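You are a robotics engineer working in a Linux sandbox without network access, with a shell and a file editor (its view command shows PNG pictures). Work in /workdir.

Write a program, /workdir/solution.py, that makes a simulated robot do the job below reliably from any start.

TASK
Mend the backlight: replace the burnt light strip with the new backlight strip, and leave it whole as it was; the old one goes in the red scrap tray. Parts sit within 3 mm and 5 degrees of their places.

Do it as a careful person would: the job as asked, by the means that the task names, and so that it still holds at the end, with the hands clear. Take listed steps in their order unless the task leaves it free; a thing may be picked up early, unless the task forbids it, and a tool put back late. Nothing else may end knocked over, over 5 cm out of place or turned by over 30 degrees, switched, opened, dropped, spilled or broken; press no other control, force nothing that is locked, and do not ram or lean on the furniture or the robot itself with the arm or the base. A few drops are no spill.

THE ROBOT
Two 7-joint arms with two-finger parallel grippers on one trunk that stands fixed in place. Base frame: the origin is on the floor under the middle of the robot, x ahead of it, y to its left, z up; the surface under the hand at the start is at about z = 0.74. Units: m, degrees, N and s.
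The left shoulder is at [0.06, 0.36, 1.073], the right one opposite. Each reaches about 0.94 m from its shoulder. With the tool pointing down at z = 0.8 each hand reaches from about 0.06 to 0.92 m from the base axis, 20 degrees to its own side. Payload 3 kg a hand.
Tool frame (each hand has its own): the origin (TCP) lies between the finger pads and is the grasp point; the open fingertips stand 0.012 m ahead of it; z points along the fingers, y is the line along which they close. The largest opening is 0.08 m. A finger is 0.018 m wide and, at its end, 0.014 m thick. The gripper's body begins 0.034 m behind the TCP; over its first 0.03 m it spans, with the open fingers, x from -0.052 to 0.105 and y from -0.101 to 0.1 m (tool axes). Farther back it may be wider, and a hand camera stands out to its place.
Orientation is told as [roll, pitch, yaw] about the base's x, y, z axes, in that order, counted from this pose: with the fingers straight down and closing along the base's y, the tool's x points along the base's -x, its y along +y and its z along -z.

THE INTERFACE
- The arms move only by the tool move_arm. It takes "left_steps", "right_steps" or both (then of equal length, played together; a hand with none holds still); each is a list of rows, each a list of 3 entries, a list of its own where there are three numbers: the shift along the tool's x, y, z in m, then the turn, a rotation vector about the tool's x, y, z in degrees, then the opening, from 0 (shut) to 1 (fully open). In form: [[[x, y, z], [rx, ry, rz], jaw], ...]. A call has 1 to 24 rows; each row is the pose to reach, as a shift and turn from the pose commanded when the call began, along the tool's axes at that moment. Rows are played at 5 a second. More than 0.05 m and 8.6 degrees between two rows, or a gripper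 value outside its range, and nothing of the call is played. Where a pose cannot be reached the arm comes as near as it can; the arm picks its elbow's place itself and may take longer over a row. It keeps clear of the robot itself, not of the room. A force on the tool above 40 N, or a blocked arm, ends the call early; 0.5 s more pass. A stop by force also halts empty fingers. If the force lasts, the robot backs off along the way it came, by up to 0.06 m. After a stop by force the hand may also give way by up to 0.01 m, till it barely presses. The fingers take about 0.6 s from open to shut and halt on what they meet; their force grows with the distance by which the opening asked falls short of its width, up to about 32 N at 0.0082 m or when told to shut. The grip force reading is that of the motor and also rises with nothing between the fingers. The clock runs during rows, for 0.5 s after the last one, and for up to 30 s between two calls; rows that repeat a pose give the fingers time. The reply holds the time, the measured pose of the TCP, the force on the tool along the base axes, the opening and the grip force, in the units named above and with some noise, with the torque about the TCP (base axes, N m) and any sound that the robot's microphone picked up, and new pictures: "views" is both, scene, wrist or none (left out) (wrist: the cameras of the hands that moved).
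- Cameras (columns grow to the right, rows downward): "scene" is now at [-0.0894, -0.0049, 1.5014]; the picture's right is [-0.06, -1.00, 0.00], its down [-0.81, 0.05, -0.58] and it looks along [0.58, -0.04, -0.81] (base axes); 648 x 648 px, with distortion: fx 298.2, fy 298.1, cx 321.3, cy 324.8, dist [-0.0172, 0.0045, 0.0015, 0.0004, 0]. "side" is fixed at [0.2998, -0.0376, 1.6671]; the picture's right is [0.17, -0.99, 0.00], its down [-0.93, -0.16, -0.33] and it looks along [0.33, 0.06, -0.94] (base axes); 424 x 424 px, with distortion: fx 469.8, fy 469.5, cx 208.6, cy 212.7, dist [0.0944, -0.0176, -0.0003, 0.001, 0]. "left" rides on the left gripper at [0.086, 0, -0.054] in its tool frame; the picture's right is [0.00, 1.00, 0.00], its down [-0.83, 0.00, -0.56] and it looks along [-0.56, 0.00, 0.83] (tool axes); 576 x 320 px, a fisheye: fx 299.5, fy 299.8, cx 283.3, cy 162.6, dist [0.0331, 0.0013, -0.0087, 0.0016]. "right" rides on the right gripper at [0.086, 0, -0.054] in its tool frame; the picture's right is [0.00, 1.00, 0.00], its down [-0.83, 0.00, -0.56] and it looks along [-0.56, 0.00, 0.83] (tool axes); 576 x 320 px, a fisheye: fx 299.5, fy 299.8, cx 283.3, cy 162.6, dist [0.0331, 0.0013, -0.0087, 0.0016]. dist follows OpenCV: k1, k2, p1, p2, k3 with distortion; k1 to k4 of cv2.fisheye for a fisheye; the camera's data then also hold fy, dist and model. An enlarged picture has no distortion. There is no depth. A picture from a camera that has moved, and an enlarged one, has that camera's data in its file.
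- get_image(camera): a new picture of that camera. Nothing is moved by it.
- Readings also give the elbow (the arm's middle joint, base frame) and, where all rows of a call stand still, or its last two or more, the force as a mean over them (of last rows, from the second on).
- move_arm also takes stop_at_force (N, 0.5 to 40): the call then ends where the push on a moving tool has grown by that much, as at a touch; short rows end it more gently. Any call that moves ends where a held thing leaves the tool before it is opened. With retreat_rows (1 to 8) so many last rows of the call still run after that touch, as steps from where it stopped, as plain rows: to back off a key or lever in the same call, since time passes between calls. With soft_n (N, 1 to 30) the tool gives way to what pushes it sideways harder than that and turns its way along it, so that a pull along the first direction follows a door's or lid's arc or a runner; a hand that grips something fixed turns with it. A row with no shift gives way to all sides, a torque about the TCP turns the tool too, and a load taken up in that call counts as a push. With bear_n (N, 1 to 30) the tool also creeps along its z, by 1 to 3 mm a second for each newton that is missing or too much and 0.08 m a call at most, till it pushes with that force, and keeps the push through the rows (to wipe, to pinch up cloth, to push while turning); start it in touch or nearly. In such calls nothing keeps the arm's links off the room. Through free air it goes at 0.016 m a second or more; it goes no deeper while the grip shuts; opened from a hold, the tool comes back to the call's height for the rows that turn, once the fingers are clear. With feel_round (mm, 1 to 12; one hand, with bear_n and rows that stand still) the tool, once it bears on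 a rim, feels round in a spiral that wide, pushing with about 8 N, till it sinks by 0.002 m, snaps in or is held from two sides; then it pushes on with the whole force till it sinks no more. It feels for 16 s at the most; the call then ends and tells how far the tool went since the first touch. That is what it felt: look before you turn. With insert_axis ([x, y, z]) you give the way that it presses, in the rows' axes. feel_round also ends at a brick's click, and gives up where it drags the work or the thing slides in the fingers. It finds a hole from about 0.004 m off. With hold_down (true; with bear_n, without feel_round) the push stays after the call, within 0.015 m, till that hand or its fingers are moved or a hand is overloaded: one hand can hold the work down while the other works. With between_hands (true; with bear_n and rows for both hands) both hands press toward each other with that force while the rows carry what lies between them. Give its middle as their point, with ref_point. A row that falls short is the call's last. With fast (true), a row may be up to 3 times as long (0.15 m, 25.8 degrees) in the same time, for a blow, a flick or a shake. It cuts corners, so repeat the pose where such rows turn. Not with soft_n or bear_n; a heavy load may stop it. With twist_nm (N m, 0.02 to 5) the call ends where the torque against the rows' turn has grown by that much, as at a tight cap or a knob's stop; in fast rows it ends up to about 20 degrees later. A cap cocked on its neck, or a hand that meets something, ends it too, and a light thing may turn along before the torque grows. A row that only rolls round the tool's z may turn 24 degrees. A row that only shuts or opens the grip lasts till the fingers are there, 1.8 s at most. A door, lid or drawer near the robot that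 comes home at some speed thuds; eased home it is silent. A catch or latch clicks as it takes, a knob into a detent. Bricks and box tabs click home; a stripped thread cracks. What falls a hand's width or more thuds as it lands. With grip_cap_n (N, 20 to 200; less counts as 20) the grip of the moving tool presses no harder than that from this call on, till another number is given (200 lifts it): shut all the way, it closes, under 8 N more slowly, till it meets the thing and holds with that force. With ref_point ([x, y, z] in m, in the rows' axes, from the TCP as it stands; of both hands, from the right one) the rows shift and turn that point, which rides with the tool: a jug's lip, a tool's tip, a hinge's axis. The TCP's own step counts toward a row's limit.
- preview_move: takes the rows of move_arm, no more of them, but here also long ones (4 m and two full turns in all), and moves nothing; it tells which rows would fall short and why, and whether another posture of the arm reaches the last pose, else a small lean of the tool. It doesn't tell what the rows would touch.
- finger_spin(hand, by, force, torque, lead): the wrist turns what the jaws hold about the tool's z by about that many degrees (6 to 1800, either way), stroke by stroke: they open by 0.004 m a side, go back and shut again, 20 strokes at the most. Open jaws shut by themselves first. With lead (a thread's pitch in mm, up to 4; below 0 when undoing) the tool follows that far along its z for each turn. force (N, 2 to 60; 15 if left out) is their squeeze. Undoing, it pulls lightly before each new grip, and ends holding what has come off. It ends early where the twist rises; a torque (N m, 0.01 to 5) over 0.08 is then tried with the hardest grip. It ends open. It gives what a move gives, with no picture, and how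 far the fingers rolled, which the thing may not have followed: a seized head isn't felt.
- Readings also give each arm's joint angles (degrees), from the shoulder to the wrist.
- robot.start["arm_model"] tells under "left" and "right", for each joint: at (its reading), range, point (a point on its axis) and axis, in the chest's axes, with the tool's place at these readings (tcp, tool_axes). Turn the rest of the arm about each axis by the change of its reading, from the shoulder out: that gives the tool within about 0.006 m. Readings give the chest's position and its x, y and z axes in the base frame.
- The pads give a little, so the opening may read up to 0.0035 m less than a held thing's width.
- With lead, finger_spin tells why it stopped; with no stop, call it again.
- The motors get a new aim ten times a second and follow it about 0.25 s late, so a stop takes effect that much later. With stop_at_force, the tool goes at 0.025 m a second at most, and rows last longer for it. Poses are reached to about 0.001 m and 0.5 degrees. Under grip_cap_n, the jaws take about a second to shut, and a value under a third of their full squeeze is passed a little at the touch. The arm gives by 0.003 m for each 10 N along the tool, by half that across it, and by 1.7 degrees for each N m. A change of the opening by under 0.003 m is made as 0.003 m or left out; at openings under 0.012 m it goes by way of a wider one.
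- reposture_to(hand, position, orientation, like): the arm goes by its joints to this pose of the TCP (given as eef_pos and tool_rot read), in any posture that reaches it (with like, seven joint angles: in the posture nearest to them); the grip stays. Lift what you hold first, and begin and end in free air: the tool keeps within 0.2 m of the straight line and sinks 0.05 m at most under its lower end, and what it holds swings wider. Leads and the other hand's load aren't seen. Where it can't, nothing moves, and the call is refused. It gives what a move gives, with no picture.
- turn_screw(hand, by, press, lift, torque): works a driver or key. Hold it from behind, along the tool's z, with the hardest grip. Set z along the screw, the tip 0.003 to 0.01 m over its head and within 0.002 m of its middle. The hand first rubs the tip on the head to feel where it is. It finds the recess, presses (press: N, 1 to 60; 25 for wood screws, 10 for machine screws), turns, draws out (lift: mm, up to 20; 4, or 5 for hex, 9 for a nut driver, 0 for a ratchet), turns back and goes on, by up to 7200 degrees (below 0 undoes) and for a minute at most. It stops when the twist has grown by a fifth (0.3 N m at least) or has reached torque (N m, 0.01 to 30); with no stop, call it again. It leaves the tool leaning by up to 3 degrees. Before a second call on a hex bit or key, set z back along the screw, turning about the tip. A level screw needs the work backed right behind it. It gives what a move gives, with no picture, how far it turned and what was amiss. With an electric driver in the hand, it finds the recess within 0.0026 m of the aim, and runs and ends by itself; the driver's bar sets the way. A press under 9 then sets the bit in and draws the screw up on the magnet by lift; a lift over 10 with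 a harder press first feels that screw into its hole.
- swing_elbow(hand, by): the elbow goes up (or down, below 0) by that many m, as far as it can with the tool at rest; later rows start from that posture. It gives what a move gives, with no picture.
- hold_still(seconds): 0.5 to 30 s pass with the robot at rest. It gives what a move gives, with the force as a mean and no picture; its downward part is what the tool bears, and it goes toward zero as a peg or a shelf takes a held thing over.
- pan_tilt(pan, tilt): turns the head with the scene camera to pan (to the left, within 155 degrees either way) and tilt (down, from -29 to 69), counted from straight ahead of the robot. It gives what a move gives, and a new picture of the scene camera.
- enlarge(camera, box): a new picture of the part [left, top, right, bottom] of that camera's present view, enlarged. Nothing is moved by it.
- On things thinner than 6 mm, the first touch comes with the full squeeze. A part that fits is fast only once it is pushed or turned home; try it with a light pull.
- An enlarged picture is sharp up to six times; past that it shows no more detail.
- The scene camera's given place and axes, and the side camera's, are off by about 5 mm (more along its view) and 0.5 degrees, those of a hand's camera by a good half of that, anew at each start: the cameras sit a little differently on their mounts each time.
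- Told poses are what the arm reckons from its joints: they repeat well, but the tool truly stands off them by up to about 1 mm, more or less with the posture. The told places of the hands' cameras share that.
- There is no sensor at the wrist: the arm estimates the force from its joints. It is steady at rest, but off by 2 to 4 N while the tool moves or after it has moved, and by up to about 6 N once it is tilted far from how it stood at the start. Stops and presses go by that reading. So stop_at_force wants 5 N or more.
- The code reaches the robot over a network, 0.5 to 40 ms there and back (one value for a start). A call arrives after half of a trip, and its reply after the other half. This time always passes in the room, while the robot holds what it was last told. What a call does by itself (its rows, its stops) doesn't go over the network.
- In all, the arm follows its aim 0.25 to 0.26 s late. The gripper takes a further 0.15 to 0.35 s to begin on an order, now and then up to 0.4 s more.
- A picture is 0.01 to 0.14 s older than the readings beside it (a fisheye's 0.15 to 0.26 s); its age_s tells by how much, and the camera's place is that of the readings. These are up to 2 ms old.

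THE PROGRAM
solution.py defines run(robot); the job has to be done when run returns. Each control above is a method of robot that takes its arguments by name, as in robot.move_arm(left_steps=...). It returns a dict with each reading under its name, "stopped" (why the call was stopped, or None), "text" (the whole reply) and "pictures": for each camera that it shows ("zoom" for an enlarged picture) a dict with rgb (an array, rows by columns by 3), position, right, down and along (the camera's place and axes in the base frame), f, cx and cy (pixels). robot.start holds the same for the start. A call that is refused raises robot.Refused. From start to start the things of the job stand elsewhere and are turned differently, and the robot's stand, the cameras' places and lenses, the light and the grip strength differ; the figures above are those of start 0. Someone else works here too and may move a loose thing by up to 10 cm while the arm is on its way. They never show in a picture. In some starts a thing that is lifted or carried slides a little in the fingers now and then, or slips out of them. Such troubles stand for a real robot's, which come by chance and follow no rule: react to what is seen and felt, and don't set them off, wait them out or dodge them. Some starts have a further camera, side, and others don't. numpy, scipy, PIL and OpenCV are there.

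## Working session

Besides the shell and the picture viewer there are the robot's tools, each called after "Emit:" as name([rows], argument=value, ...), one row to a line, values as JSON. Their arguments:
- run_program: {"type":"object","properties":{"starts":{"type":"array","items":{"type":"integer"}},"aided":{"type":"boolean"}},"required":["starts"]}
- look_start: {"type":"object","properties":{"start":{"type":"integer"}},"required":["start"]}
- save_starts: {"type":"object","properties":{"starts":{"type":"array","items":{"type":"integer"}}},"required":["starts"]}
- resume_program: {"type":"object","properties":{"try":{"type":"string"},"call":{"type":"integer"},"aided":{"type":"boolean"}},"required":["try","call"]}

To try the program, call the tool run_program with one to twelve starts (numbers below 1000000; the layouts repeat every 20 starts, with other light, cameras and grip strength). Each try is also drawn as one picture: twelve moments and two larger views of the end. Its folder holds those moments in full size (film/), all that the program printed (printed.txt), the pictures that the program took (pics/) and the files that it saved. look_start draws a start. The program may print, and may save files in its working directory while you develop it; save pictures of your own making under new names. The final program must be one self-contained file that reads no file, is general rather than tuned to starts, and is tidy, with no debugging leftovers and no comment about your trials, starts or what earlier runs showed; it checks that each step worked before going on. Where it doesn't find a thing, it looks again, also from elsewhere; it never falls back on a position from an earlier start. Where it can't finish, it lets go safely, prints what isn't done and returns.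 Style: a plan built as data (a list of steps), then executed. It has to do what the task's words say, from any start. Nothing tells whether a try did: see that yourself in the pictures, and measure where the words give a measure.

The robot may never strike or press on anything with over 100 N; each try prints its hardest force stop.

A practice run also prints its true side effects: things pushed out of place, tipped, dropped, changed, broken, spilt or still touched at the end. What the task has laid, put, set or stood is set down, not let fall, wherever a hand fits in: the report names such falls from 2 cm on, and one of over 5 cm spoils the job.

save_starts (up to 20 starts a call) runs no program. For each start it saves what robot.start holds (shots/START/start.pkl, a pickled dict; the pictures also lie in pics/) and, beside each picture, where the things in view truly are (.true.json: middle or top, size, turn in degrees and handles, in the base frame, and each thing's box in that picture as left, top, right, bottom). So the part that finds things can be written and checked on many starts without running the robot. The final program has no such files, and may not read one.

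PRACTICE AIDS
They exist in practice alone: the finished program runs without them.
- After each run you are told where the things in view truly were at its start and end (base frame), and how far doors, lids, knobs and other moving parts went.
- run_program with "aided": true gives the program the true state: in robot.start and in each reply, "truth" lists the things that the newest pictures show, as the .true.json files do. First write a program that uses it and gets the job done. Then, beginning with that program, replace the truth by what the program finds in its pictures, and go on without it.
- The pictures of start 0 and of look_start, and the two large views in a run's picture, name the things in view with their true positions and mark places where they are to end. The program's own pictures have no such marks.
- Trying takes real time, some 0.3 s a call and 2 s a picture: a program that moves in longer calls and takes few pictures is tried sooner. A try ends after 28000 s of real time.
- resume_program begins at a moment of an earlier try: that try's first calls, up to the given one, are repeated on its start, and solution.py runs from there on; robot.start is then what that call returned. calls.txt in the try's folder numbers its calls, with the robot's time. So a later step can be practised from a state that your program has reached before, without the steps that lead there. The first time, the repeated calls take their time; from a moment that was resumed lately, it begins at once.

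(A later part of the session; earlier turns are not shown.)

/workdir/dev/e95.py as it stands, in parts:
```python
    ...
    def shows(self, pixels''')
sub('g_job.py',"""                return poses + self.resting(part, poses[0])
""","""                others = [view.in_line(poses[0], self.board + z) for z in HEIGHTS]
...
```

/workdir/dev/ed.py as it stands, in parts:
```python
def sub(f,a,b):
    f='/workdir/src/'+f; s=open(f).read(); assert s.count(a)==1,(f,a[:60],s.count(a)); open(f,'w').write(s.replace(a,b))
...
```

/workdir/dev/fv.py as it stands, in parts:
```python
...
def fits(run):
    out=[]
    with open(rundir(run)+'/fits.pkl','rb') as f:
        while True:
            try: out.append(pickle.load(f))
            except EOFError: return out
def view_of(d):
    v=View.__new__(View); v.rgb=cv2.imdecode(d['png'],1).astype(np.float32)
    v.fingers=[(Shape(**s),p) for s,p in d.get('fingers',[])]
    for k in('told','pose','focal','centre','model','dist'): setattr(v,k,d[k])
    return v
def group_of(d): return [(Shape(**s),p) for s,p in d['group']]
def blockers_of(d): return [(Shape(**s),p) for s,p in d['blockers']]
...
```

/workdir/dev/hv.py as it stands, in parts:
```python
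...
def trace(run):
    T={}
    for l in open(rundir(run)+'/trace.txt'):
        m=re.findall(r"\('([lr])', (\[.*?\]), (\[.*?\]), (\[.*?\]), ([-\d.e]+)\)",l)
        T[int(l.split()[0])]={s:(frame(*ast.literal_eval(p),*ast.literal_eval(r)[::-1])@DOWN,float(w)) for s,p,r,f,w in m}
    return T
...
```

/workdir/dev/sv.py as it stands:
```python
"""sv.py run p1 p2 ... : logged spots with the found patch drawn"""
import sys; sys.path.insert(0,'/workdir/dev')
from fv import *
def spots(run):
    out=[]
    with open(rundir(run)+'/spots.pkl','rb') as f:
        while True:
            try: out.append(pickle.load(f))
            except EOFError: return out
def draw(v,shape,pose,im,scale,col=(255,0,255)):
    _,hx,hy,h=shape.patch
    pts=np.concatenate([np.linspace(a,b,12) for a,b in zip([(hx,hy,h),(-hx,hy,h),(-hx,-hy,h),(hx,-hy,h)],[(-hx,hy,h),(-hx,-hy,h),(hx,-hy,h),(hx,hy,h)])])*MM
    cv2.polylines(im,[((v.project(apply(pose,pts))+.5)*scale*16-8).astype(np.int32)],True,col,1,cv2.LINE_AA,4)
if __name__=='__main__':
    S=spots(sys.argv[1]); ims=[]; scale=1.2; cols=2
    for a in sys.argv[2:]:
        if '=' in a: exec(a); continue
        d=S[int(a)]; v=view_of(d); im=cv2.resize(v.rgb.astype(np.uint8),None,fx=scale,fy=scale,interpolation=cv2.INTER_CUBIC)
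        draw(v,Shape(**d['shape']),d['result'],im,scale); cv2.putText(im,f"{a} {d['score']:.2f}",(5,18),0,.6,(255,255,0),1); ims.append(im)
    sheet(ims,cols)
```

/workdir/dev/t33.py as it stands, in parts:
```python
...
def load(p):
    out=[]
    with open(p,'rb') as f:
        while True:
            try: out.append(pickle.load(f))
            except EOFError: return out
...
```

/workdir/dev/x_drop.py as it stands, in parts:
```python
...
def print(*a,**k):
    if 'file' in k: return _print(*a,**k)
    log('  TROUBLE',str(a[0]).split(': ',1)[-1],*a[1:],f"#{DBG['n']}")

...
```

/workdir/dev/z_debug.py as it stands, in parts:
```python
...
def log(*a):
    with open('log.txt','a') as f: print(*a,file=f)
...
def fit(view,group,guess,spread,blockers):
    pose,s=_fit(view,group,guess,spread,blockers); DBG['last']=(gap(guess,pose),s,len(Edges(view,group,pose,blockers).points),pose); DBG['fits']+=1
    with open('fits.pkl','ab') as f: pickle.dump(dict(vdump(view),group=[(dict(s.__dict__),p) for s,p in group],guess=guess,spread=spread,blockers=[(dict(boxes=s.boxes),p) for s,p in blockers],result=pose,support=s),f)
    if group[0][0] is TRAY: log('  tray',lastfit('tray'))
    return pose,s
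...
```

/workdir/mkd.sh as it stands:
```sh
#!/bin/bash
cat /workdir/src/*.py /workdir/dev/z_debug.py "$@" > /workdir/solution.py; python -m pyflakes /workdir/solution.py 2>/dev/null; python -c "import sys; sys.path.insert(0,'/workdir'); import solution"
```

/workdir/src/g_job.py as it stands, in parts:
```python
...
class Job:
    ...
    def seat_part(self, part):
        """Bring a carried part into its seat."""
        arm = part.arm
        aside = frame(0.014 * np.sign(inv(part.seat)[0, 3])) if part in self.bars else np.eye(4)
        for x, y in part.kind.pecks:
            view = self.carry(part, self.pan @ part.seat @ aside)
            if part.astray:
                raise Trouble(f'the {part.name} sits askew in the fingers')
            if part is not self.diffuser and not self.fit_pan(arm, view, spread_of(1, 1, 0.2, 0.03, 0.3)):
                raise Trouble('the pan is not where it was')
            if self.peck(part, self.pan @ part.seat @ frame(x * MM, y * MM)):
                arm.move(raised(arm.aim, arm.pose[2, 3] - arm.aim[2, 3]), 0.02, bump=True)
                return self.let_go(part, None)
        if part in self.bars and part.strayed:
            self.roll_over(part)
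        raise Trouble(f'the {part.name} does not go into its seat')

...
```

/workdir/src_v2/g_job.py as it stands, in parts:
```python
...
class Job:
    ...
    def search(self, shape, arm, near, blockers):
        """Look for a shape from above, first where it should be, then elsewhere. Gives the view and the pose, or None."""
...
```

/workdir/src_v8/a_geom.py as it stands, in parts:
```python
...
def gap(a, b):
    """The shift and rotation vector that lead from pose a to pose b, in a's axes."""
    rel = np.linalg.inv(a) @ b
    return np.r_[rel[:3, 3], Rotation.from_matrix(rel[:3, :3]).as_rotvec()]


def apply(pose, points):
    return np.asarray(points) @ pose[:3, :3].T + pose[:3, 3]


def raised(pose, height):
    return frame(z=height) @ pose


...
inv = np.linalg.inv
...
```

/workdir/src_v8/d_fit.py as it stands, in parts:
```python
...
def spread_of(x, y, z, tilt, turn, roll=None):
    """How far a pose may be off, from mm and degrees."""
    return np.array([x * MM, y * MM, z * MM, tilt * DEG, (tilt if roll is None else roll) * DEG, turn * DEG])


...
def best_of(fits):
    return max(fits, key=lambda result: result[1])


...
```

View /workdir/v/a.png

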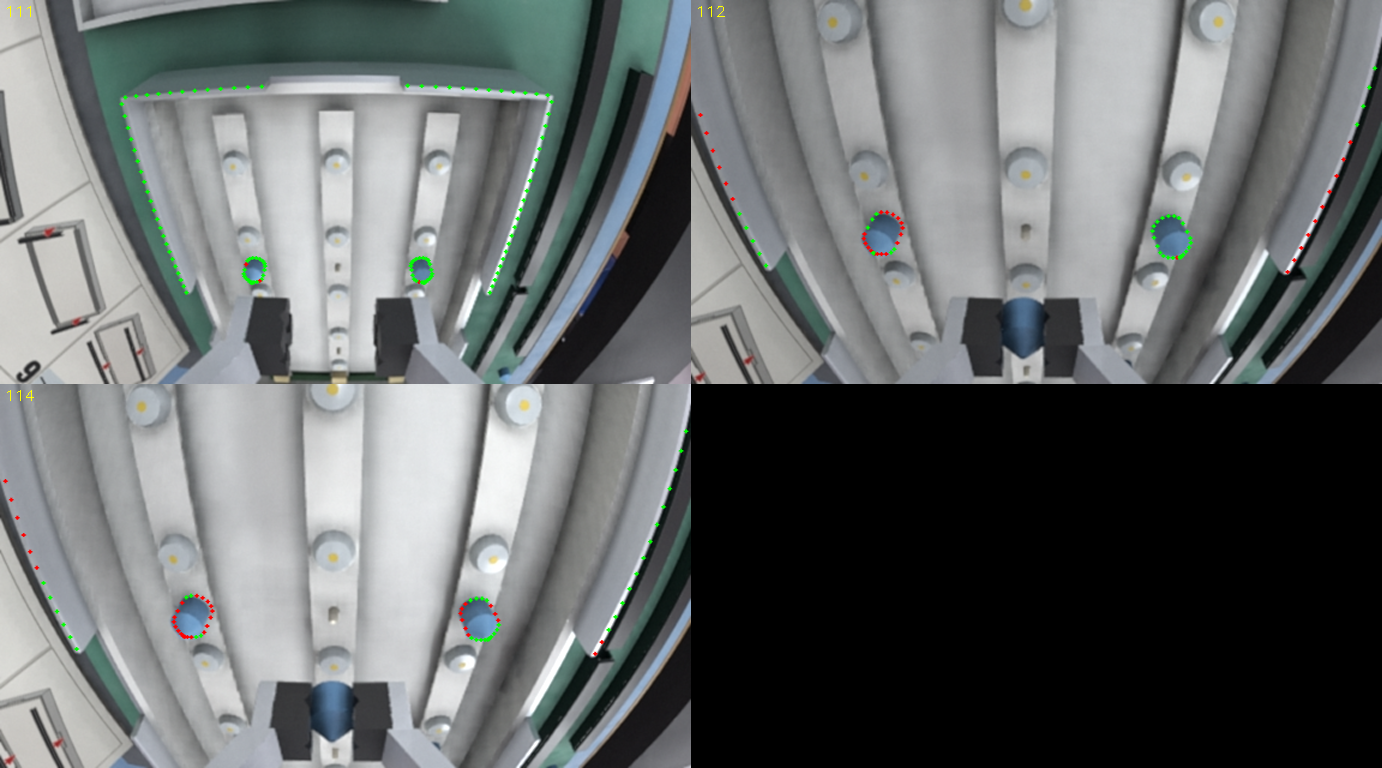

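```bash
cd /workdir && cat > dev/t59.py <<'E'
import sys,pickle,glob,numpy as np
from multiprocessing import Pool
src=open('/workdir/dev/fv.py').read().split("def overlay")[0]; exec(src)
cv2.setNumThreads(1)
def one(d):
    out=[]
    with open(d+'/fits.pkl','rb') as f:
        k=-1
        while True:
            try: e=pickle.load(f); k+=1
            except EOFError: return out
            if not e['group'][0][0]['voids'] or abs(e['spread'][0]-.001)>1e-6: continue
            v=view_of(e); gr=group_of(e); bl=blockers_of(e); g=e['guess']
            eye=apply(inv(g),v.eye); kind=('cap/strip' if len(gr)>1 else 'long' if abs(eye[0])>.05 else 'short')
            row=[*gap(g,e['result'])[[0,1,2,5]]*[1e3,1e3,1e3,57],e['support']]
            p,s=fit(v,gr,g,spread_of(1,1,.6,.03,.3),bl); row+=[*gap(g,p)[[0,1,2,5]]*[1e3,1e3,1e3,57],s]
            p,s=best_of(fit(v,gr,raised(g,dz),e['spread'],bl) for dz in (0,.001,-.001)); row+=[*gap(g,p)[[0,1,2,5]]*[1e3,1e3,1e3,57],s]
            out.append((kind,d[-10:],k,np.array(row)))
ds=[d for r in (33,38,39) for d in sorted(glob.glob(f'/workdir/runs/{r:03d}_*'))]
with Pool(2) as p: R=[r for x in p.map(one,ds,1) for r in x]
np.set_printoptions(precision=2,suppress=True,linewidth=200)
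for L in sorted({r[0] for r in R}):
    A=np.array([r[3] for r in R if r[0]==L]); print(L,len(A)); print(np.percentile(A,[2,10,50,90,98],axis=0))
for r in R:
    if r[3][[4,9,14]].min()<.75: print(*r)
E
time python dev/t59.py
```

```text
cap/strip 86
[[-0.64 -0.55 -0.2  -0.5   0.72 -0.65 -0.56 -0.23 -0.23  0.88 -0.63 -0.57 -0.3  -0.24  0.9 ]
 [-0.38 -0.38 -0.01 -0.17  0.92 -0.36 -0.38 -0.01 -0.17  0.93 -0.35 -0.37 -0.13 -0.16  0.94]
 [-0.01 -0.11  0.25 -0.02  0.97 -0.   -0.12  0.28 -0.02  0.97  0.02 -0.11  0.19 -0.03  0.98]
 [ 0.34  0.11  0.52  0.03  1.    0.34  0.09  0.61  0.03  1.    0.35  0.11  0.53  0.03  1.  ]
 [ 0.71  0.28  0.75  0.06  1.    0.7   0.23  1.6   0.06  1.    0.71  0.21  1.55  0.06  1.  ]]
long 169
[[-0.68 -0.35 -0.02 -0.13  0.6  -0.56 -0.34 -0.97 -0.36  0.97 -0.59 -0.35 -0.02 -0.45  1.  ]
 [-0.34 -0.06 -0.   -0.09  0.99 -0.19 -0.06 -0.03 -0.11  1.   -0.27 -0.06 -0.   -0.1   1.  ]
 [ 0.    0.    0.   -0.01  1.    0.    0.    0.01 -0.03  1.    0.    0.    0.   -0.02  1.  ]
 [ 0.29  0.26  0.33  0.2   1.    0.39  0.26  0.77  0.03  1.    0.33  0.26  0.44  0.18  1.  ]
 [ 0.83  0.56  0.45  0.34  1.    0.81  0.55  1.07  0.15  1.    0.83  0.56  1.11  0.34  1.  ]]
long 33_start35 63 [-0.42 -0.    0.04  0.05  0.   -2.86 -0.01  2.58  0.25  0.64 -4.89 -0.04  1.49  0.48  0.64]
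long 33_start40 65 [-0. -0.  0.  0.  0. -0. -0.  0.  0.  0. -0. -0.  0.  0.  0.]
cap/strip 039_start2 112 [-0.23  0.1   0.52 -0.67  0.53  0.   -0.39  1.61 -0.24  0.97  0.03 -0.34  1.54 -0.25  0.99]
cap/strip 039_start2 114 [-0.59  0.37  0.72 -0.53  0.51  0.09 -0.13  1.77 -0.22  0.99  0.12 -0.08  1.69 -0.24  0.99]
long 039_start3 179 [ 1.55 -0.   -0.15 -0.02  0.64 -0.48 -0.    1.16  0.18  1.   -0.49 -0.    1.15  0.18  1.  ]
long 039_start3 188 [-1.62 -0.01  0.15  0.19  0.6   0.48 -0.    1.16 -0.03  1.    0.47 -0.    1.14 -0.02  1.  ]
long 039_start3 230 [-1.76 -0.01  0.16  0.22  0.6   0.08 -0.    1.1  -0.03  1.    0.09 -0.    1.11 -0.04  1.  ]
long 039_start8 185 [ 0.  0.  0. -0.  0.  0.  0.  0. -0.  0.  0.  0.  0. -0.  0.]
real	0m20.065s
user	0m37.737s
sys	0m0.990s
```

```bash
cd /workdir/dev && cat > e96.py <<'E'
from ed import *
sub('g_job.py',"spread_of(1, 1, 0.2, 0.03, 0.3)","spread_of(1, 1, 0.6, 0.03, 0.3)")
E
python e96.py; cd ..; grep -A12 "DROP new strip" runs/039_start15/log.txt | head -30 | cut -c1-150; python dev/sv.py 39:15 $(grep -A3 "DROP new strip" runs/039_start15/log.txt | grep -o " p[0-9]* " | head -1 | tr -d ' p') scale=1.6 cols=1; cp v/a.png v/b.png; k=$(grep -A40 "DROP new strip" runs/039_start15/log.txt | grep -A3 "TRUE" | grep -o " f[0-9]* " | head -1 | tr -d ' f'); python dev/fv.py 39:15 scale=1.6 $k cols=1
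```

```text
  DROP new strip across 0.94 [0, 0, 49] 0 #433
  TROUBLE dropped. #433
  spot strip #441 p18 s=0.24 [-90.1 47.8 0.0 | 0.00 0.00 -0.00] T(35,-48,8 yaw 0 tilt 0)
  spot strip #441 p19 s=0.24 [-92.1 39.8 0.0 | 0.00 0.00 -0.00] T(37,-40,-7 yaw 0 tilt 0)
  spot strip #441 p20 s=0.32 [148.0 22.3 0.0 | 0.00 0.00 9.00] T(-93,-22,-22 yaw -9 tilt 0)
  spot strip #441 p21 s=0.38 [142.0 -19.8 0.0 | 0.00 0.00 9.00] T(-87,20,-37 yaw -9 tilt 0)
  part #441 f93 [-6.6 -1.2 0.1 | -0.19 -0.01 0.72] s=0.62/148 T(-18,-2,-10 yaw 0 tilt 179) w=0.0
  part #441 f94 [-6.8 -1.3 0.1 | -0.08 -0.01 0.71] s=0.63/148 T(-18,-2,-10 yaw 0 tilt 179) w=0.0
  part #441 f95 [-6.0 1.5 0.1 | 0.07 -0.01 -3.55] s=0.62/148 T(-17,-14,-10 yaw 0 tilt 179) w=0.0
  part #441 f96 [-6.8 -1.3 0.1 | -0.08 -0.01 0.71] s=0.63/148 T(-18,-2,-10 yaw 0 tilt 179) w=0.0
  part #441 f97 [-8.5 1.1 0.1 | 0.12 -0.01 -6.34] s=0.62/148 T(-14,-23,-18 yaw -1 tilt 179) w=0.0
  part #441 f98 [-6.1 -2.7 -0.1 | 0.35 -0.00 -5.16] s=0.26/139 T(-17,-29,-23 yaw -7 tilt 179) w=0.0
  part #441 f99 [2.9 2.2 0.0 | -0.48 -0.00 1.24] s=0.22/147 T(-24,-46,-25 yaw -18 tilt 179) w=0.0
```

View /workdir/v/a.png

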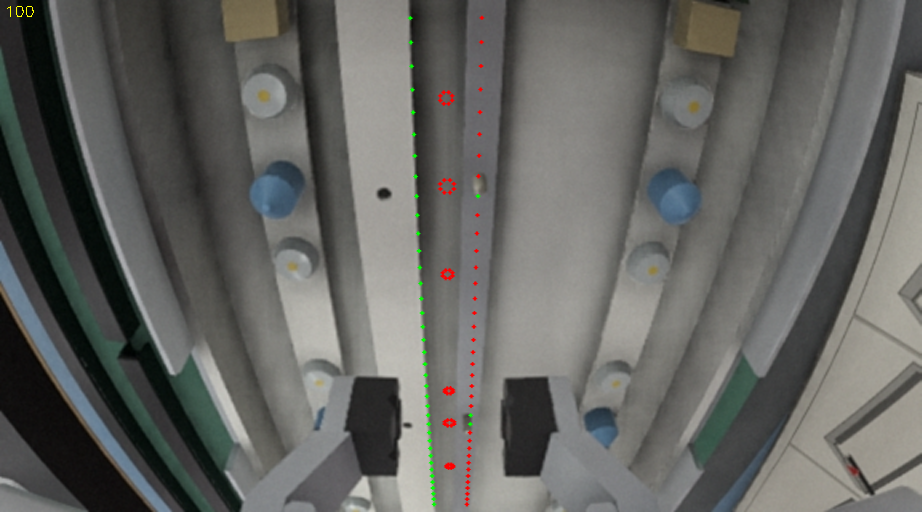

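```bash
cd /workdir && cat > dev/t60.py <<'E'
import glob,re
n=0
for d in sorted(glob.glob('/workdir/runs/0[23]*')):
    try: L=open(d+'/log.txt').read().split('\n')
    except: continue
    if int(d.split('/')[-1][:3])<23: continue
    n+=1; step=''
    for i,l in enumerate(L):
        if l.startswith('=='): step=l
        if 'left the tool' in l and l.startswith('  #'):
            k=int(re.search(r'#(\d+)',l)[1]); T=open(d+'/trace.txt').read().split('\n')
            side=0 if 'left hand' in l else 1
            def pos(k):
                m=re.findall(r"\('[lr]', \[([^\]]*)\]",T[k-1]); return [float(x) for x in m[side].split(',')]
            a,b=pos(k-1),pos(k)
            print(d.split('/')[-1],step.split('#')[0][3:],re.search(r'row \d+',l)[0],[round((y-x)*1e3) for x,y in zip(a,b)],round(b[2]*1e3-748))
print(n)
E
python dev/t60.py
```

```text
023_start1 set_aside right rim bar  row 2 [0, 0, 20] 70
024_start1 put_in right rim bar  row 8 [-66, -121, 0] 62
025_start11 set_aside diffuser  row 3 [0, 0, 22] 65
025_start8 set_aside left rim bar  row 12 [-145, -62, 0] 63
027_start1 put_in diffuser  row 5 [0, 0, 48] 63
027_start1 put_in far rim bar  row 4 [20, -138, 0] 280
027_start20 set_aside right rim bar  row 14 [-122, -240, 0] 62
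029_start27 put_in right support pin  row 4 [0, -1, -8] 34
031_start6 set_aside right rim bar  row 6 [-42, -95, 0] 61
032_start2 set_aside right rim bar  row 6 [-42, -95, 0] 61
033_start34 set_aside near rim bar  row 5 [0, 1, -19] 38
034_start1 set_aside left rim bar  row 1 [0, 0, -5] 57
034_start1 set_aside diffuser  row 6 [0, 0, 52] 95
034_start3 set_aside far rim bar  row 3 [0, -1, 24] 97
038_start1 put_in diffuser  row 5 [0, -1, 48] 64
038_start1 put_in diffuser  row 3 [0, 0, 20] 34
038_start11 set_aside right rim bar  row 6 [-39, -86, 1] 63
038_start16 put_in far rim bar  row 1 [0, 0, 7] 63
038_start18 put_in right rim bar  row 10 [69, 163, 0] 62
039_start2 put_in right rim bar  row 7 [48, 114, 0] 61
039_start3 set_aside right support pin  row 12 [-100, -200, 1] 61
039_start8 put_in diffuser  row 5 [-1, -1, 46] 61
039_start8 put_in diffuser  row 3 [-6, 49, 1] 95
116
```

```bash
cd /workdir && ./mkd.sh
```

```text
(no output)
```

Emit:
run_program(starts=[41,42,43,44,45,46,47,48,49,50], aided=true)

```text
start 41: the program ran to its end; ended at 890 s after 654 calls; force stops 2, the hardest at 40 N; side effects: none; picture: runs/040_start41/film.png
truly, at the start (base frame, m): new backlight strip middle [0.567, 0.135, 0.763], turned 0.0 degrees; framed diffuser middle [0.597, -0.09, 0.782], turned -90.0 degrees; long rim bar middle [0.506, -0.09, 0.786], turned -90.0 degrees; long rim bar middle [0.688, -0.09, 0.786], turned -90.0 degrees; short rim bar middle [0.597, 0.061, 0.786], turned -90.0 degrees; short rim bar middle [0.597, -0.241, 0.786], turned -90.0 degrees; backlight scrap top [0.602, 0.211, 0.752], turned 88.0 degrees; red scrap tray middle [0.602, 0.211, 0.759], turned 88.0 degrees; repair board middle [0.567, -0.12, 0.749],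 turned -90.0 degrees; backlight pan middle [0.597, -0.09, 0.768], turned -90.0 degrees
truly, at the end (base frame, m): new backlight strip middle [0.6, -0.091, 0.762], turned -90.0 degrees; framed diffuser middle [0.6, -0.09, 0.782], turned -90.0 degrees; long rim bar middle [0.509, -0.09, 0.786], turned -90.0 degrees; long rim bar middle [0.691, -0.091, 0.786], turned -90.0 degrees; short rim bar middle [0.6, 0.061, 0.786], turned -90.0 degrees; short rim bar middle [0.6, -0.242, 0.786], turned -90.0 degrees; burnt light strip middle [0.602, 0.21, 0.757], turned -1.0 degrees; backlight scrap top [0.602, 0.211, 0.752], turned 88.0 degrees; red scrap tray middle [0.602, 0.211, 0.759], turned 88.0 degrees; white lead plug middle [0.696, -0.643, 0.752], turned 0.0 degrees; repair board middle [0.567, -0.12, 0.749], turned -90.0 degrees; grey lead plug middle [0.684, -0.703, 0.752], turned -2.0 degrees; yellow cloth middle [0.77, 0.484, 0.76], its own corners [[0.677, 0.554, 0.741], [0.712, 0.452, 0.741], [0.832, 0.389, 0.741], [0.763, 0.57, 0.758]], 22% lying open; backlight pan middle [0.6, -0.09, 0.768], turned -90.0 degrees; blue lead plug middle [0.654, -0.758, 0.752], turned -4.0 degrees; lead board middle [0.79, -0.698, 0.744], turned -90.0 degrees
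Could not put in the far rim bar: the far rim bar is not where it was.
Could not put in the far rim bar: the far rim bar had to be slid clear first.

start 42: the program ran to its end; ended at 865 s after 637 calls; force stops 2, the hardest at 40 N; side effects: none; picture: runs/040_start42/film.png
truly, at the start (base frame, m): new backlight strip middle [0.467, 0.185, 0.763], turned 0.0 degrees; framed diffuser middle [0.497, -0.04, 0.782], turned -90.0 degrees; long rim bar middle [0.406, -0.04, 0.786], turned -90.0 degrees; long rim bar middle [0.588, -0.04, 0.786], turned -90.0 degrees; short rim bar middle [0.497, 0.111, 0.786], turned -90.0 degrees; short rim bar middle [0.497, -0.191, 0.786], turned -90.0 degrees; backlight scrap top [0.467, 0.295, 0.752], turned -90.0 degrees; backlight pan middle [0.497, -0.04, 0.768], turned -90.0 degrees; repair board middle [0.467, -0.07, 0.749], turned -90.0 degrees; leaflet middle [0.756, -0.128, 0.873], turned -88.0 degrees; red scrap tray middle [0.467, 0.295, 0.759], turned -90.0 degrees; yellow cloth middle [0.67, 0.534, 0.76], its own corners [[0.577, 0.604, 0.741], [0.612, 0.502, 0.741], [0.732, 0.439, 0.741], [0.663, 0.62, 0.758]], 22% lying open
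truly, at the end (base frame, m): new backlight strip middle [0.498, -0.04, 0.762], turned -90.0 degrees; framed diffuser middle [0.498, -0.04, 0.782], turned -90.0 degrees; long rim bar middle [0.407, -0.04, 0.786], turned -90.0 degrees; long rim bar middle [0.589, -0.04, 0.786], turned -90.0 degrees; short rim bar middle [0.498, 0.111, 0.786], turned -90.0 degrees; short rim bar middle [0.498, -0.192, 0.786], turned -90.0 degrees; burnt light strip middle [0.466, 0.294, 0.757], turned 0.0 degrees; backlight scrap top [0.467, 0.295, 0.752], turned -90.0 degrees; red scrap tray middle [0.467, 0.295, 0.759], turned -90.0 degrees; white lead plug middle [0.596, -0.593, 0.752], turned 0.0 degrees; repair board middle [0.467, -0.07, 0.749], turned -90.0 degrees; grey lead plug middle [0.584, -0.653, 0.752], turned -2.0 degrees; yellow cloth middle [0.67, 0.534, 0.76], its own corners [[0.577, 0.604, 0.741], [0.612, 0.502, 0.741], [0.732, 0.439, 0.741], [0.663, 0.62, 0.758]], 22% lying open; white lead middle [0.69, -0.593, 0.751]; backlight pan middle [0.498, -0.04, 0.768], turned -90.0 degrees; leaflet middle [0.756, -0.128, 0.873], turned -88.0 degrees
Could not put in the right rim bar: stopped in row 7 (right hand): the held thing left the tool; the commanded pose is now the measured one.

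start 43: the program ran to its end; ended at 873 s after 655 calls; force stops 1, the hardest at 40 N; side effects: none; picture: runs/040_start43/film.png
truly, at the start (base frame, m): new backlight strip middle [0.617, 0.135, 0.763], turned 0.0 degrees; framed diffuser middle [0.647, -0.09, 0.782], turned -90.0 degrees; long rim bar middle [0.556, -0.09, 0.786], turned -90.0 degrees; long rim bar middle [0.738, -0.09, 0.786], turned -90.0 degrees; short rim bar middle [0.647, 0.062, 0.786], turned -90.0 degrees; short rim bar middle [0.647, -0.241, 0.786], turned -90.0 degrees; backlight scrap top [0.617, 0.245, 0.752], turned -90.0 degrees; red scrap tray middle [0.617, 0.245, 0.759], turned -90.0 degrees; repair board middle [0.617, -0.12, 0.749], turned -90.0 degrees; backlight pan middle [0.647, -0.09, 0.768], turned -90.0 degrees; yellow cloth middle [0.82, 0.484, 0.76], its own corners [[0.727, 0.554, 0.741], [0.762, 0.452, 0.741], [0.882, 0.389, 0.741], [0.813, 0.57, 0.758]], 22% lying open
truly, at the end (base frame, m): new backlight strip middle [0.648, -0.09, 0.762], turned -91.0 degrees; framed diffuser middle [0.649, -0.09, 0.782], turned -91.0 degrees; long rim bar middle [0.557, -0.089, 0.786], turned -91.0 degrees; long rim bar middle [0.74, -0.091, 0.786], turned -91.0 degrees; short rim bar middle [0.65, 0.061, 0.786], turned -91.0 degrees; short rim bar middle [0.647, -0.241, 0.786], turned -91.0 degrees; burnt light strip middle [0.617, 0.243, 0.757], turned 0.0 degrees; backlight scrap top [0.617, 0.245, 0.752], turned -90.0 degrees; red scrap tray middle [0.617, 0.245, 0.759], turned -90.0 degrees; white lead plug middle [0.746, -0.643, 0.752], turned 0.0 degrees; repair board middle [0.618, -0.12, 0.749], turned -90.0 degrees; grey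 lead plug middle [0.734, -0.703, 0.752], turned -2.0 degrees; yellow cloth middle [0.82, 0.484, 0.76], its own corners [[0.727, 0.554, 0.741], [0.762, 0.452, 0.741], [0.882, 0.389, 0.741], [0.813, 0.57, 0.758]], 22% lying open; backlight pan middle [0.649, -0.09, 0.768], turned -91.0 degrees; leaflet middle [0.918, -0.21, 0.873], turned -89.0 degrees; lead board middle [0.84, -0.698, 0.744], turned -90.0 degrees
Could not put in the right rim bar: the right rim bar is not where it was.

start 44: the program ran to its end; ended at 812 s after 592 calls; force stops 0; side effects: none; picture: runs/040_start44/film.png
truly, at the start (base frame, m): new backlight strip middle [0.517, 0.085, 0.763], turned 0.0 degrees; framed diffuser middle [0.547, -0.14, 0.782], turned -90.0 degrees; long rim bar middle [0.456, -0.14, 0.786], turned -90.0 degrees; long rim bar middle [0.638, -0.14, 0.786], turned -90.0 degrees; short rim bar middle [0.547, 0.011, 0.786], turned -90.0 degrees; short rim bar middle [0.547, -0.291, 0.786], turned -90.0 degrees; backlight scrap top [0.517, 0.195, 0.752], turned -90.0 degrees; red scrap tray middle [0.517, 0.195, 0.759], turned -90.0 degrees; repair board middle [0.517, -0.17, 0.749], turned -90.0 degrees; backlight pan middle [0.547, -0.14, 0.768], turned -90.0 degrees; leaflet middle [0.824, -0.093, 0.873], turned -90.0 degrees
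truly, at the end (base frame, m): new backlight strip middle [0.549, -0.141, 0.762], turned -90.0 degrees; framed diffuser middle [0.549, -0.141, 0.782], turned -90.0 degrees; long rim bar middle [0.458, -0.141, 0.786], turned -90.0 degrees; long rim bar middle [0.64, -0.141, 0.786], turned -90.0 degrees; short rim bar middle [0.549, 0.01, 0.786], turned -90.0 degrees; short rim bar middle [0.549, -0.292, 0.786], turned -90.0 degrees; burnt light strip middle [0.517, 0.191, 0.757], turned 0.0 degrees; backlight scrap top [0.517, 0.195, 0.752], turned -90.0 degrees; red scrap tray middle [0.517, 0.195, 0.759], turned -90.0 degrees; white lead plug middle [0.646, -0.693, 0.752], turned 0.0 degrees; repair board middle [0.517, -0.17, 0.749], turned -90.0 degrees; grey lead plug middle [0.634, -0.753, 0.752], turned -2.0 degrees; yellow cloth middle [0.72, 0.434, 0.76], its own corners [[0.627, 0.504, 0.741], [0.662, 0.402, 0.741], [0.782, 0.339, 0.741], [0.713, 0.52, 0.758]], 22% lying open; backlight pan middle [0.549, -0.141, 0.768], turned -90.0 degrees; blue lead plug middle [0.604, -0.808, 0.752], turned -4.0 degrees; lead board middle [0.74, -0.748, 0.744], turned -90.0 degrees

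start 45: the program ran to its end; ended at 834 s after 620 calls; force stops 0; side effects: none; picture: runs/040_start45/film.png
truly, at the start (base frame, m): new backlight strip middle [0.517, 0.085, 0.763], turned 0.0 degrees; framed diffuser middle [0.547, -0.14, 0.782], turned -90.0 degrees; long rim bar middle [0.456, -0.14, 0.786], turned -90.0 degrees; long rim bar middle [0.638, -0.14, 0.786], turned -90.0 degrees; short rim bar middle [0.547, 0.011, 0.786], turned -90.0 degrees; short rim bar middle [0.547, -0.291, 0.786], turned -90.0 degrees; backlight scrap top [0.517, 0.195, 0.752], turned -90.0 degrees; red scrap tray middle [0.517, 0.195, 0.759], turned -90.0 degrees; backlight pan middle [0.547, -0.14, 0.768], turned -90.0 degrees; repair board middle [0.517, -0.17, 0.749], turned -90.0 degrees; leaflet middle [0.811, -0.156, 0.873], turned -90.0 degrees
truly, at the end (base frame, m): new backlight strip middle [0.549, -0.141, 0.762], turned -90.0 degrees; framed diffuser middle [0.548, -0.141, 0.782], turned -91.0 degrees; long rim bar middle [0.457, -0.14, 0.786], turned -90.0 degrees; long rim bar middle [0.64, -0.142, 0.786], turned -91.0 degrees; short rim bar middle [0.549, 0.01, 0.786], turned -90.0 degrees; short rim bar middle [0.547, -0.292, 0.786], turned -91.0 degrees; burnt light strip middle [0.516, 0.195, 0.757], turned 0.0 degrees; backlight scrap top [0.517, 0.195, 0.752], turned -90.0 degrees; red scrap tray middle [0.517, 0.195, 0.759], turned -90.0 degrees; white lead plug middle [0.646, -0.693, 0.752], turned 0.0 degrees; repair board middle [0.517, -0.17, 0.749], turned -90.0 degrees; grey lead plug middle [0.634, -0.753, 0.752], turned -2.0 degrees; yellow cloth middle [0.72, 0.434, 0.76], its own corners [[0.627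, 0.504, 0.741], [0.662, 0.402, 0.741], [0.782, 0.339, 0.741], [0.713, 0.52, 0.758]], 22% lying open; backlight pan middle [0.548, -0.141, 0.768], turned -90.0 degrees; blue lead plug middle [0.604, -0.808, 0.752], turned -4.0 degrees; lead board middle [0.74, -0.748, 0.744], turned -90.0 degrees

start 46: the program ran to its end; ended at 808 s after 595 calls; force stops 1, the hardest at 40 N; side effects: none; picture: runs/040_start46/film.png
truly, at the start (base frame, m): new backlight strip middle [0.467, 0.185, 0.763], turned 0.0 degrees; framed diffuser middle [0.497, -0.04, 0.782], turned -90.0 degrees; long rim bar middle [0.406, -0.04, 0.786], turned -90.0 degrees; long rim bar middle [0.588, -0.04, 0.786], turned -90.0 degrees; short rim bar middle [0.497, 0.111, 0.786], turned -90.0 degrees; short rim bar middle [0.497, -0.191, 0.786], turned -90.0 degrees; backlight scrap top [0.467, 0.295, 0.752], turned -90.0 degrees; leaflet middle [0.791, -0.083, 0.873], turned -86.0 degrees; backlight pan middle [0.497, -0.04, 0.768], turned -90.0 degrees; red scrap tray middle [0.467, 0.295, 0.759], turned -90.0 degrees; repair board middle [0.467, -0.07, 0.749], turned -90.0 degrees; yellow cloth middle [0.67, 0.534, 0.76], its own corners [[0.577, 0.604, 0.741], [0.612, 0.502, 0.741], [0.732, 0.439, 0.741], [0.663, 0.62, 0.758]], 22% lying open
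truly, at the end (base frame, m): new backlight strip middle [0.498, -0.04, 0.762], turned -90.0 degrees; framed diffuser middle [0.498, -0.04, 0.782], turned -90.0 degrees; long rim bar middle [0.407, -0.039, 0.786], turned -90.0 degrees; long rim bar middle [0.589, -0.04, 0.786], turned -90.0 degrees; short rim bar middle [0.499, 0.111, 0.786], turned -90.0 degrees; short rim bar middle [0.497, -0.191, 0.786], turned -90.0 degrees; burnt light strip middle [0.466, 0.294, 0.757], turned 0.0 degrees; backlight scrap top [0.467, 0.296, 0.752], turned -90.0 degrees; red scrap tray middle [0.467, 0.296, 0.759], turned -90.0 degrees; white lead plug middle [0.596, -0.593, 0.752], turned 0.0 degrees; repair board middle [0.467, -0.07, 0.749], turned -90.0 degrees; grey lead plug middle [0.584, -0.653, 0.752], turned -2.0 degrees; yellow cloth middle [0.67, 0.534, 0.76], its own corners [[0.577, 0.604, 0.741], [0.612, 0.502, 0.741], [0.732, 0.439, 0.741], [0.663, 0.62, 0.758]], 22% lying open; backlight pan middle [0.498, -0.04, 0.768], turned -90.0 degrees; blue lead plug middle [0.554, -0.708, 0.752], turned -4.0 degrees; lead board middle [0.69, -0.648, 0.744], turned -90.0 degrees

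start 47: the program ran to its end; ended at 825 s after 614 calls; force stops 2, the hardest at 40 N; side effects: none; picture: runs/040_start47/film.png
truly, at the start (base frame, m): new backlight strip middle [0.517, 0.135, 0.763], turned 0.0 degrees; framed diffuser middle [0.547, -0.09, 0.782], turned -90.0 degrees; long rim bar middle [0.456, -0.09, 0.786], turned -90.0 degrees; long rim bar middle [0.638, -0.09, 0.786], turned -90.0 degrees; short rim bar middle [0.547, 0.061, 0.786], turned -90.0 degrees; short rim bar middle [0.547, -0.241, 0.786], turned -90.0 degrees; backlight scrap top [0.517, 0.245, 0.752], turned -90.0 degrees; red scrap tray middle [0.517, 0.245, 0.759], turned -90.0 degrees; backlight pan middle [0.547, -0.09, 0.768], turned -90.0 degrees; repair board middle [0.517, -0.12, 0.749], turned -90.0 degrees; leaflet middle [0.839, -0.03, 0.873], turned -95.0 degrees; yellow cloth middle [0.72, 0.484, 0.76], its own corners [[0.627, 0.554, 0.741], [0.662, 0.452, 0.741], [0.782, 0.389, 0.741], [0.713, 0.57, 0.758]], 22% lying open
truly, at the end (base frame, m): new backlight strip middle [0.551, -0.091, 0.762], turned -90.0 degrees; framed diffuser middle [0.551, -0.091, 0.782], turned -90.0 degrees; long rim bar middle [0.459, -0.091, 0.786], turned -90.0 degrees; long rim bar middle [0.642, -0.092, 0.786], turned -90.0 degrees; short rim bar middle [0.551, 0.06, 0.786], turned -90.0 degrees; short rim bar middle [0.55, -0.243, 0.786], turned -90.0 degrees; burnt light strip middle [0.519, 0.244, 0.757], turned 0.0 degrees; backlight scrap top [0.517, 0.245, 0.752], turned -90.0 degrees; red scrap tray middle [0.517, 0.245, 0.759], turned -90.0 degrees; white lead plug middle [0.646, -0.643, 0.752], turned 0.0 degrees; repair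 board middle [0.517, -0.12, 0.749], turned -90.0 degrees; grey lead plug middle [0.634, -0.703, 0.752], turned -2.0 degrees; yellow cloth middle [0.72, 0.484, 0.76], its own corners [[0.627, 0.554, 0.741], [0.662, 0.452, 0.741], [0.782, 0.389, 0.741], [0.713, 0.57, 0.758]], 22% lying open; backlight pan middle [0.551, -0.091, 0.768], turned -90.0 degrees; blue lead plug middle [0.604, -0.758, 0.752], turned -4.0 degrees; lead board middle [0.74, -0.698, 0.744], turned -90.0 degrees

start 48: the program ran to its end; ended at 840 s after 615 calls; force stops 1, the hardest at 40 N; side effects: none; picture: runs/040_start48/film.png
truly, at the start (base frame, m): new backlight strip middle [0.517, 0.085, 0.763], turned 0.0 degrees; framed diffuser middle [0.547, -0.14, 0.782], turned -90.0 degrees; long rim bar middle [0.456, -0.14, 0.786], turned -90.0 degrees; long rim bar middle [0.638, -0.14, 0.786], turned -90.0 degrees; short rim bar middle [0.547, 0.011, 0.786], turned -90.0 degrees; short rim bar middle [0.547, -0.291, 0.786], turned -90.0 degrees; backlight scrap top [0.517, 0.195, 0.752], turned -90.0 degrees; red scrap tray middle [0.517, 0.195, 0.759], turned -90.0 degrees; leaflet middle [0.835, -0.169, 0.873], turned -99.0 degrees; backlight pan middle [0.547, -0.14, 0.768], turned -90.0 degrees; repair board middle [0.517, -0.17, 0.749], turned -90.0 degrees
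truly, at the end (base frame, m): new backlight strip middle [0.548, -0.142, 0.762], turned -90.0 degrees; framed diffuser middle [0.548, -0.143, 0.782], turned -90.0 degrees; long rim bar middle [0.456, -0.142, 0.786], turned -90.0 degrees; long rim bar middle [0.639, -0.143, 0.786], turned -90.0 degrees; short rim bar middle [0.548, 0.009, 0.786], turned -90.0 degrees; short rim bar middle [0.547, -0.293, 0.786], turned -90.0 degrees; burnt light strip middle [0.519, 0.191, 0.757], turned 0.0 degrees; backlight scrap top [0.517, 0.195, 0.752], turned -90.0 degrees; red scrap tray middle [0.517, 0.195, 0.759], turned -90.0 degrees; white lead plug middle [0.646, -0.693, 0.752], turned 0.0 degrees; repair board middle [0.517, -0.17, 0.749], turned -90.0 degrees; grey lead plug middle [0.634, -0.753, 0.752], turned -2.0 degrees; yellow cloth middle [0.72, 0.434, 0.76], its own corners [[0.627, 0.504, 0.741], [0.662, 0.402, 0.741], [0.782, 0.339, 0.741], [0.713, 0.52, 0.758]], 22% lying open; backlight pan middle [0.547, -0.142, 0.768], turned -90.0 degrees; blue lead plug middle [0.604, -0.808, 0.752], turned -4.0 degrees; lead board middle [0.74, -0.748, 0.744], turned -90.0 degrees
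Could not put in the near rim bar: the near rim bar is not where it was.

start 49: the program ran to its end; ended at 1031 s after 487 calls; force stops 0; side effects: none; picture: runs/040_start49/film.png
truly, at the start (base frame, m): new backlight strip middle [0.517, 0.135, 0.763], turned 0.0 degrees; framed diffuser middle [0.547, -0.09, 0.782], turned -90.0 degrees; long rim bar middle [0.456, -0.09, 0.786], turned -90.0 degrees; long rim bar middle [0.638, -0.09, 0.786], turned -90.0 degrees; short rim bar middle [0.547, 0.061, 0.786], turned -90.0 degrees; short rim bar middle [0.547, -0.241, 0.786], turned -90.0 degrees; backlight scrap top [0.517, 0.245, 0.752], turned -90.0 degrees; red scrap tray middle [0.517, 0.245, 0.759], turned -90.0 degrees; leaflet middle [0.842, -0.119, 0.873], turned -88.0 degrees; backlight pan middle [0.547, -0.09, 0.768], turned -90.0 degrees; repair board middle [0.517, -0.12, 0.749], turned -90.0 degrees; yellow cloth middle [0.72, 0.484, 0.76], its own corners [[0.627, 0.553, 0.741], [0.662, 0.452, 0.741], [0.783, 0.389, 0.741], [0.713, 0.57, 0.758]], 22% lying open; white lead plug middle [0.646, -0.643, 0.752], turned 0.0 degrees
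truly, at the end (base frame, m): new backlight strip middle [0.517, 0.135, 0.763], turned 0.0 degrees; framed diffuser middle [0.548, -0.091, 0.782], turned -90.0 degrees; long rim bar middle [0.402, -0.23, 0.754], turned -90.0 degrees; long rim bar middle [0.332, -0.118, 0.746], turned -91.0 degrees; short rim bar middle [0.402, 0.0, 0.754], turned 180.0 degrees; short rim bar middle [0.441, -0.48, 0.754], turned 0.0 degrees; backlight scrap top [0.517, 0.245, 0.752], turned -90.0 degrees; red scrap tray middle [0.517, 0.245, 0.759], turned -90.0 degrees; white lead plug middle [0.646, -0.643, 0.752], turned 0.0 degrees; repair board middle [0.517, -0.12, 0.749], turned -90.0 degrees; grey lead plug middle [0.633, -0.703, 0.752], turned -2.0 degrees; yellow cloth middle [0.72, 0.484, 0.76], its own corners [[0.627, 0.553, 0.741], [0.662, 0.452, 0.741], [0.783, 0.389, 0.741], [0.713, 0.57, 0.758]], 22% lying open; white lead middle [0.74, -0.643, 0.751]; backlight pan middle [0.548, -0.091, 0.768], turned -90.0 degrees; blue lead plug middle [0.603, -0.758, 0.752], turned -4.0 degrees; lead board middle [0.74, -0.698, 0.744], turned -90.0 degrees
Could not take off the far rim bar: stopped in row 14 (right hand): the held thing left the tool; the commanded pose is now the measured one.
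Could not take off the far rim bar: the far rim bar is not to be seen.
Could not take off the far rim bar: the far rim bar is not to be seen.
Could not take off the far rim bar: the far rim bar is not to be seen.
Could not take off the far rim bar: the far rim bar is not between the fingers.
Could not take off the far rim bar: the far rim bar is not to be seen.
Could not take off the far rim bar: the far rim bar is not where it was.
Could not take off the far rim bar: the far rim bar is not where it was.
Could not take off the far rim bar: the far rim bar is not where it was.
Could not take off the far rim bar: the far rim bar is not where it was.
Not done: take off the far rim bar; take off the diffuser; find the burnt strip; take off the left support pin; take off the right support pin; scrap the burnt strip; put in the new strip; put in the right support pin; put in the left support pin; put in the diffuser; put in the far rim bar; put in the near rim bar; put in the left rim bar; put in the right rim bar; look the backlight over

start 50: the program ran to its end; ended at 805 s after 603 calls; force stops 1, the hardest at 40 N; side effects: none; picture: runs/040_start50/film.png
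truly, at the start (base frame, m): new backlight strip middle [0.517, 0.135, 0.763], turned 0.0 degrees; framed diffuser middle [0.547, -0.09, 0.782], turned -90.0 degrees; long rim bar middle [0.456, -0.09, 0.786], turned -90.0 degrees; long rim bar middle [0.638, -0.09, 0.786], turned -90.0 degrees; short rim bar middle [0.547, 0.061, 0.786], turned -90.0 degrees; short rim bar middle [0.547, -0.241, 0.786], turned -90.0 degrees; backlight scrap top [0.517, 0.245, 0.752], turned -90.0 degrees; backlight pan middle [0.547, -0.09, 0.768], turned -90.0 degrees; repair board middle [0.517, -0.12, 0.749], turned -90.0 degrees; red scrap tray middle [0.517, 0.245, 0.759], turned -90.0 degrees; leaflet middle [0.812, -0.171, 0.873], turned -86.0 degrees
truly, at the end (base frame, m): new backlight strip middle [0.549, -0.092, 0.762], turned -90.0 degrees; framed diffuser middle [0.549, -0.092, 0.782], turned -91.0 degrees; long rim bar middle [0.458, -0.091, 0.786], turned -90.0 degrees; long rim bar middle [0.64, -0.092, 0.786], turned -91.0 degrees; short rim bar middle [0.55, 0.06, 0.786], turned -90.0 degrees; short rim bar middle [0.548, -0.243, 0.786], turned -90.0 degrees; burnt light strip middle [0.518, 0.241, 0.757], turned 1.0 degrees; backlight scrap top [0.517, 0.244, 0.752], turned -90.0 degrees; red scrap tray middle [0.517, 0.244, 0.759], turned -90.0 degrees; white lead plug middle [0.646, -0.643, 0.752], turned 0.0 degrees; repair board middle [0.517, -0.12, 0.749], turned -90.0 degrees; grey lead plug middle [0.634, -0.703, 0.752], turned -2.0 degrees; yellow cloth middle [0.72, 0.484, 0.76], its own corners [[0.627, 0.554, 0.741], [0.662, 0.452, 0.741], [0.782, 0.389, 0.741], [0.713, 0.57, 0.758]], 22% lying open; white lead middle [0.74, -0.643, 0.751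]; backlight pan middle [0.549, -0.092, 0.768], turned -90.0 degrees; leaflet middle [0.812, -0.171, 0.873], turned -86.0 degrees
```

```bash
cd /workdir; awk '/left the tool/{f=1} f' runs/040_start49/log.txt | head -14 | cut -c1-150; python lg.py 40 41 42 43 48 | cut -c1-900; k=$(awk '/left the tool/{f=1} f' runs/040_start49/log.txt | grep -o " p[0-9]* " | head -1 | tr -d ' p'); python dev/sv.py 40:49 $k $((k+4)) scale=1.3
```

```text
  #213 t=343.8 stopped in row 14 (right hand): the held thing left the tool; the commanded pose is now the measured one
  TROUBLE stopped in row 14 (right hand): the held thing left the tool; the commanded pose is now the measured one. #213
  spot long #222 p6 s=0.50 [-28.0 50.0 0.0 | 0.00 0.00 -0.00] T(-5,-49,-8 yaw -1 tilt 0)
  spot long #222 p7 s=0.55 [-36.0 40.0 0.0 | 0.00 0.00 -1.50] T(3,-39,-23 yaw 1 tilt 0)
  spot long #222 p8 s=0.59 [-40.0 32.0 0.0 | 0.00 0.00 -1.50] T(7,-31,-38 yaw 1 tilt 0)
  spot long #222 p9 s=0.64 [-46.0 24.0 0.0 | 0.00 0.00 -1.50] T(13,-23,-52 yaw 1 tilt 0)
  part #222 f68 [-12.9 -0.9 -0.0 | -0.08 -0.00 0.20] s=0.47/102 T(-20,2,-8 yaw -1 tilt 0) w=0.0
  part #222 f69 [10.1 -0.0 0.1 | 0.01 0.00 -0.07] s=0.46/102 T(-53,0,-8 yaw -1 tilt 0) w=0.0
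  part #222 f70 [0.2 -0.0 0.0 | 0.01 -0.00 -0.07] s=0.45/102 T(-53,-1,-8 yaw -1 tilt 0) w=0.0
  part #222 f71 [0.7 -2.4 -0.3 | -0.11 -0.02 -0.13] s=0.69/102 T(-64,0,-20 yaw -1 tilt 0) w=0.0
  part #222 f72 [-8.4 1.7 -0.3 | 0.17 -0.02 0.03] s=0.58/102 T(-64,-5,-20 yaw -1 tilt 0) w=0.0
  spot long #225 p10 s=0.53 [-24.0 30.0 0.0 | 0.00 0.00 -0.00] T(-9,-29,-8 yaw -1 tilt 0)
  spot long #225 p11 s=0.53 [-24.0 28.0 0.0 | 0.00 0.00 -0.00] T(-9,-27,-23 yaw -1 tilt 0)
  spot long #225 p12 s=0.51 [-22.0 14.0 0.0 | 0.00 0.00 -0.00] T(-11,-13,-38 yaw -1 tilt 0)
##### runs/040_start41
 | surve  | calib r | calib l | find_  | -rrb <#78 40Nl> | -lrb | -nrb | -frb <#202 40Nl> | -d | find_  <ROW 0 > | -lsp | -rsp | scrap bs | +ns t-0.3 | +rsp t3.0 | +lsp t4.4 | +d t0.1 | +frb <is not where it was. #473 > <G [([-169,-59,-1],0)> <TRUE [-169,-58,-1] h 12 -90.0 tilt 0 > <GR 0.0 -0.00 low 10.8 > <DRAG F=7 to [-180,-60,0] > <had to be slid clear first. #491 > <G [([-182,-57,-1],-5)> <TRUE [-181,-58,-1] h 12 -95.0 tilt 0 > <GR 0.0 0.00 low -1.0 > t1.9 | +nrb t1.7 | +lrb t1.8 | +rrb t1.9 | finis  END 890.4 
##### runs/040_start42
 | surve  | calib r | calib l | find_  | -rrb | -lrb | -nrb <#158 40Nl> | -frb | -d <#233 40Nr> | find_  <ROW 0 > | -lsp | -rsp | scrap bs | +ns t0.4 | +rsp t2.7 | +lsp t4.0 | +d t-0.2 | +frb t2.0 | +nrb t1.8 | +lrb t1.8 | +rrb <#569 left the tool> <row 7 (right hand): held thing left tool #569> <G [([-66,-298,0],-33)> <TRUE [-67,-298,-1] h 12 -33.0 tilt 0 > <GR -0.0 -0.00 low -1.7 > t1.7 | finis  END 865.4 
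##### runs/040_start43
 | surve  | calib r | calib l | find_  | -rrb | -lrb | -nrb <#171 40Nl> | -frb | -d | find_  <ROW 0 > | -lsp | -rsp | scrap bs | +ns t-0.0 | +rsp t4.1 | +lsp t2.7 | +d t0.3 | +frb t1.8 | +nrb t1.9 | +lrb t1.6 | +rrb <is not where it was. #588 > <G [([-37,-393,0],8)> <TRUE [-37,-392,-1] h 12 8.0 tilt 0 > <GR 0.0 0.00 low -1.5 > t1.7 | finis  END 872.8 
##### runs/040_start48
 | surve  | calib r | calib l | find_  | -rrb <#84 40Nl> | -lrb | -nrb | -frb | -d | find_  <ROW 0 > | -lsp | -rsp | scrap bs | +ns t0.1 | +rsp t-0.6 | +lsp t4.5 | +d t0.4 | +frb t1.7 | +nrb <is not where it was. #486 > <G [([-135,-209,0],0)> <TRUE [-134,-209,-1] h 12 -89.0 tilt 0 > <GR 0.0 0.00 low -1.4 > t2.3 | +lrb t1.4 | +rrb t1.7 | finis  END 840.3 
```

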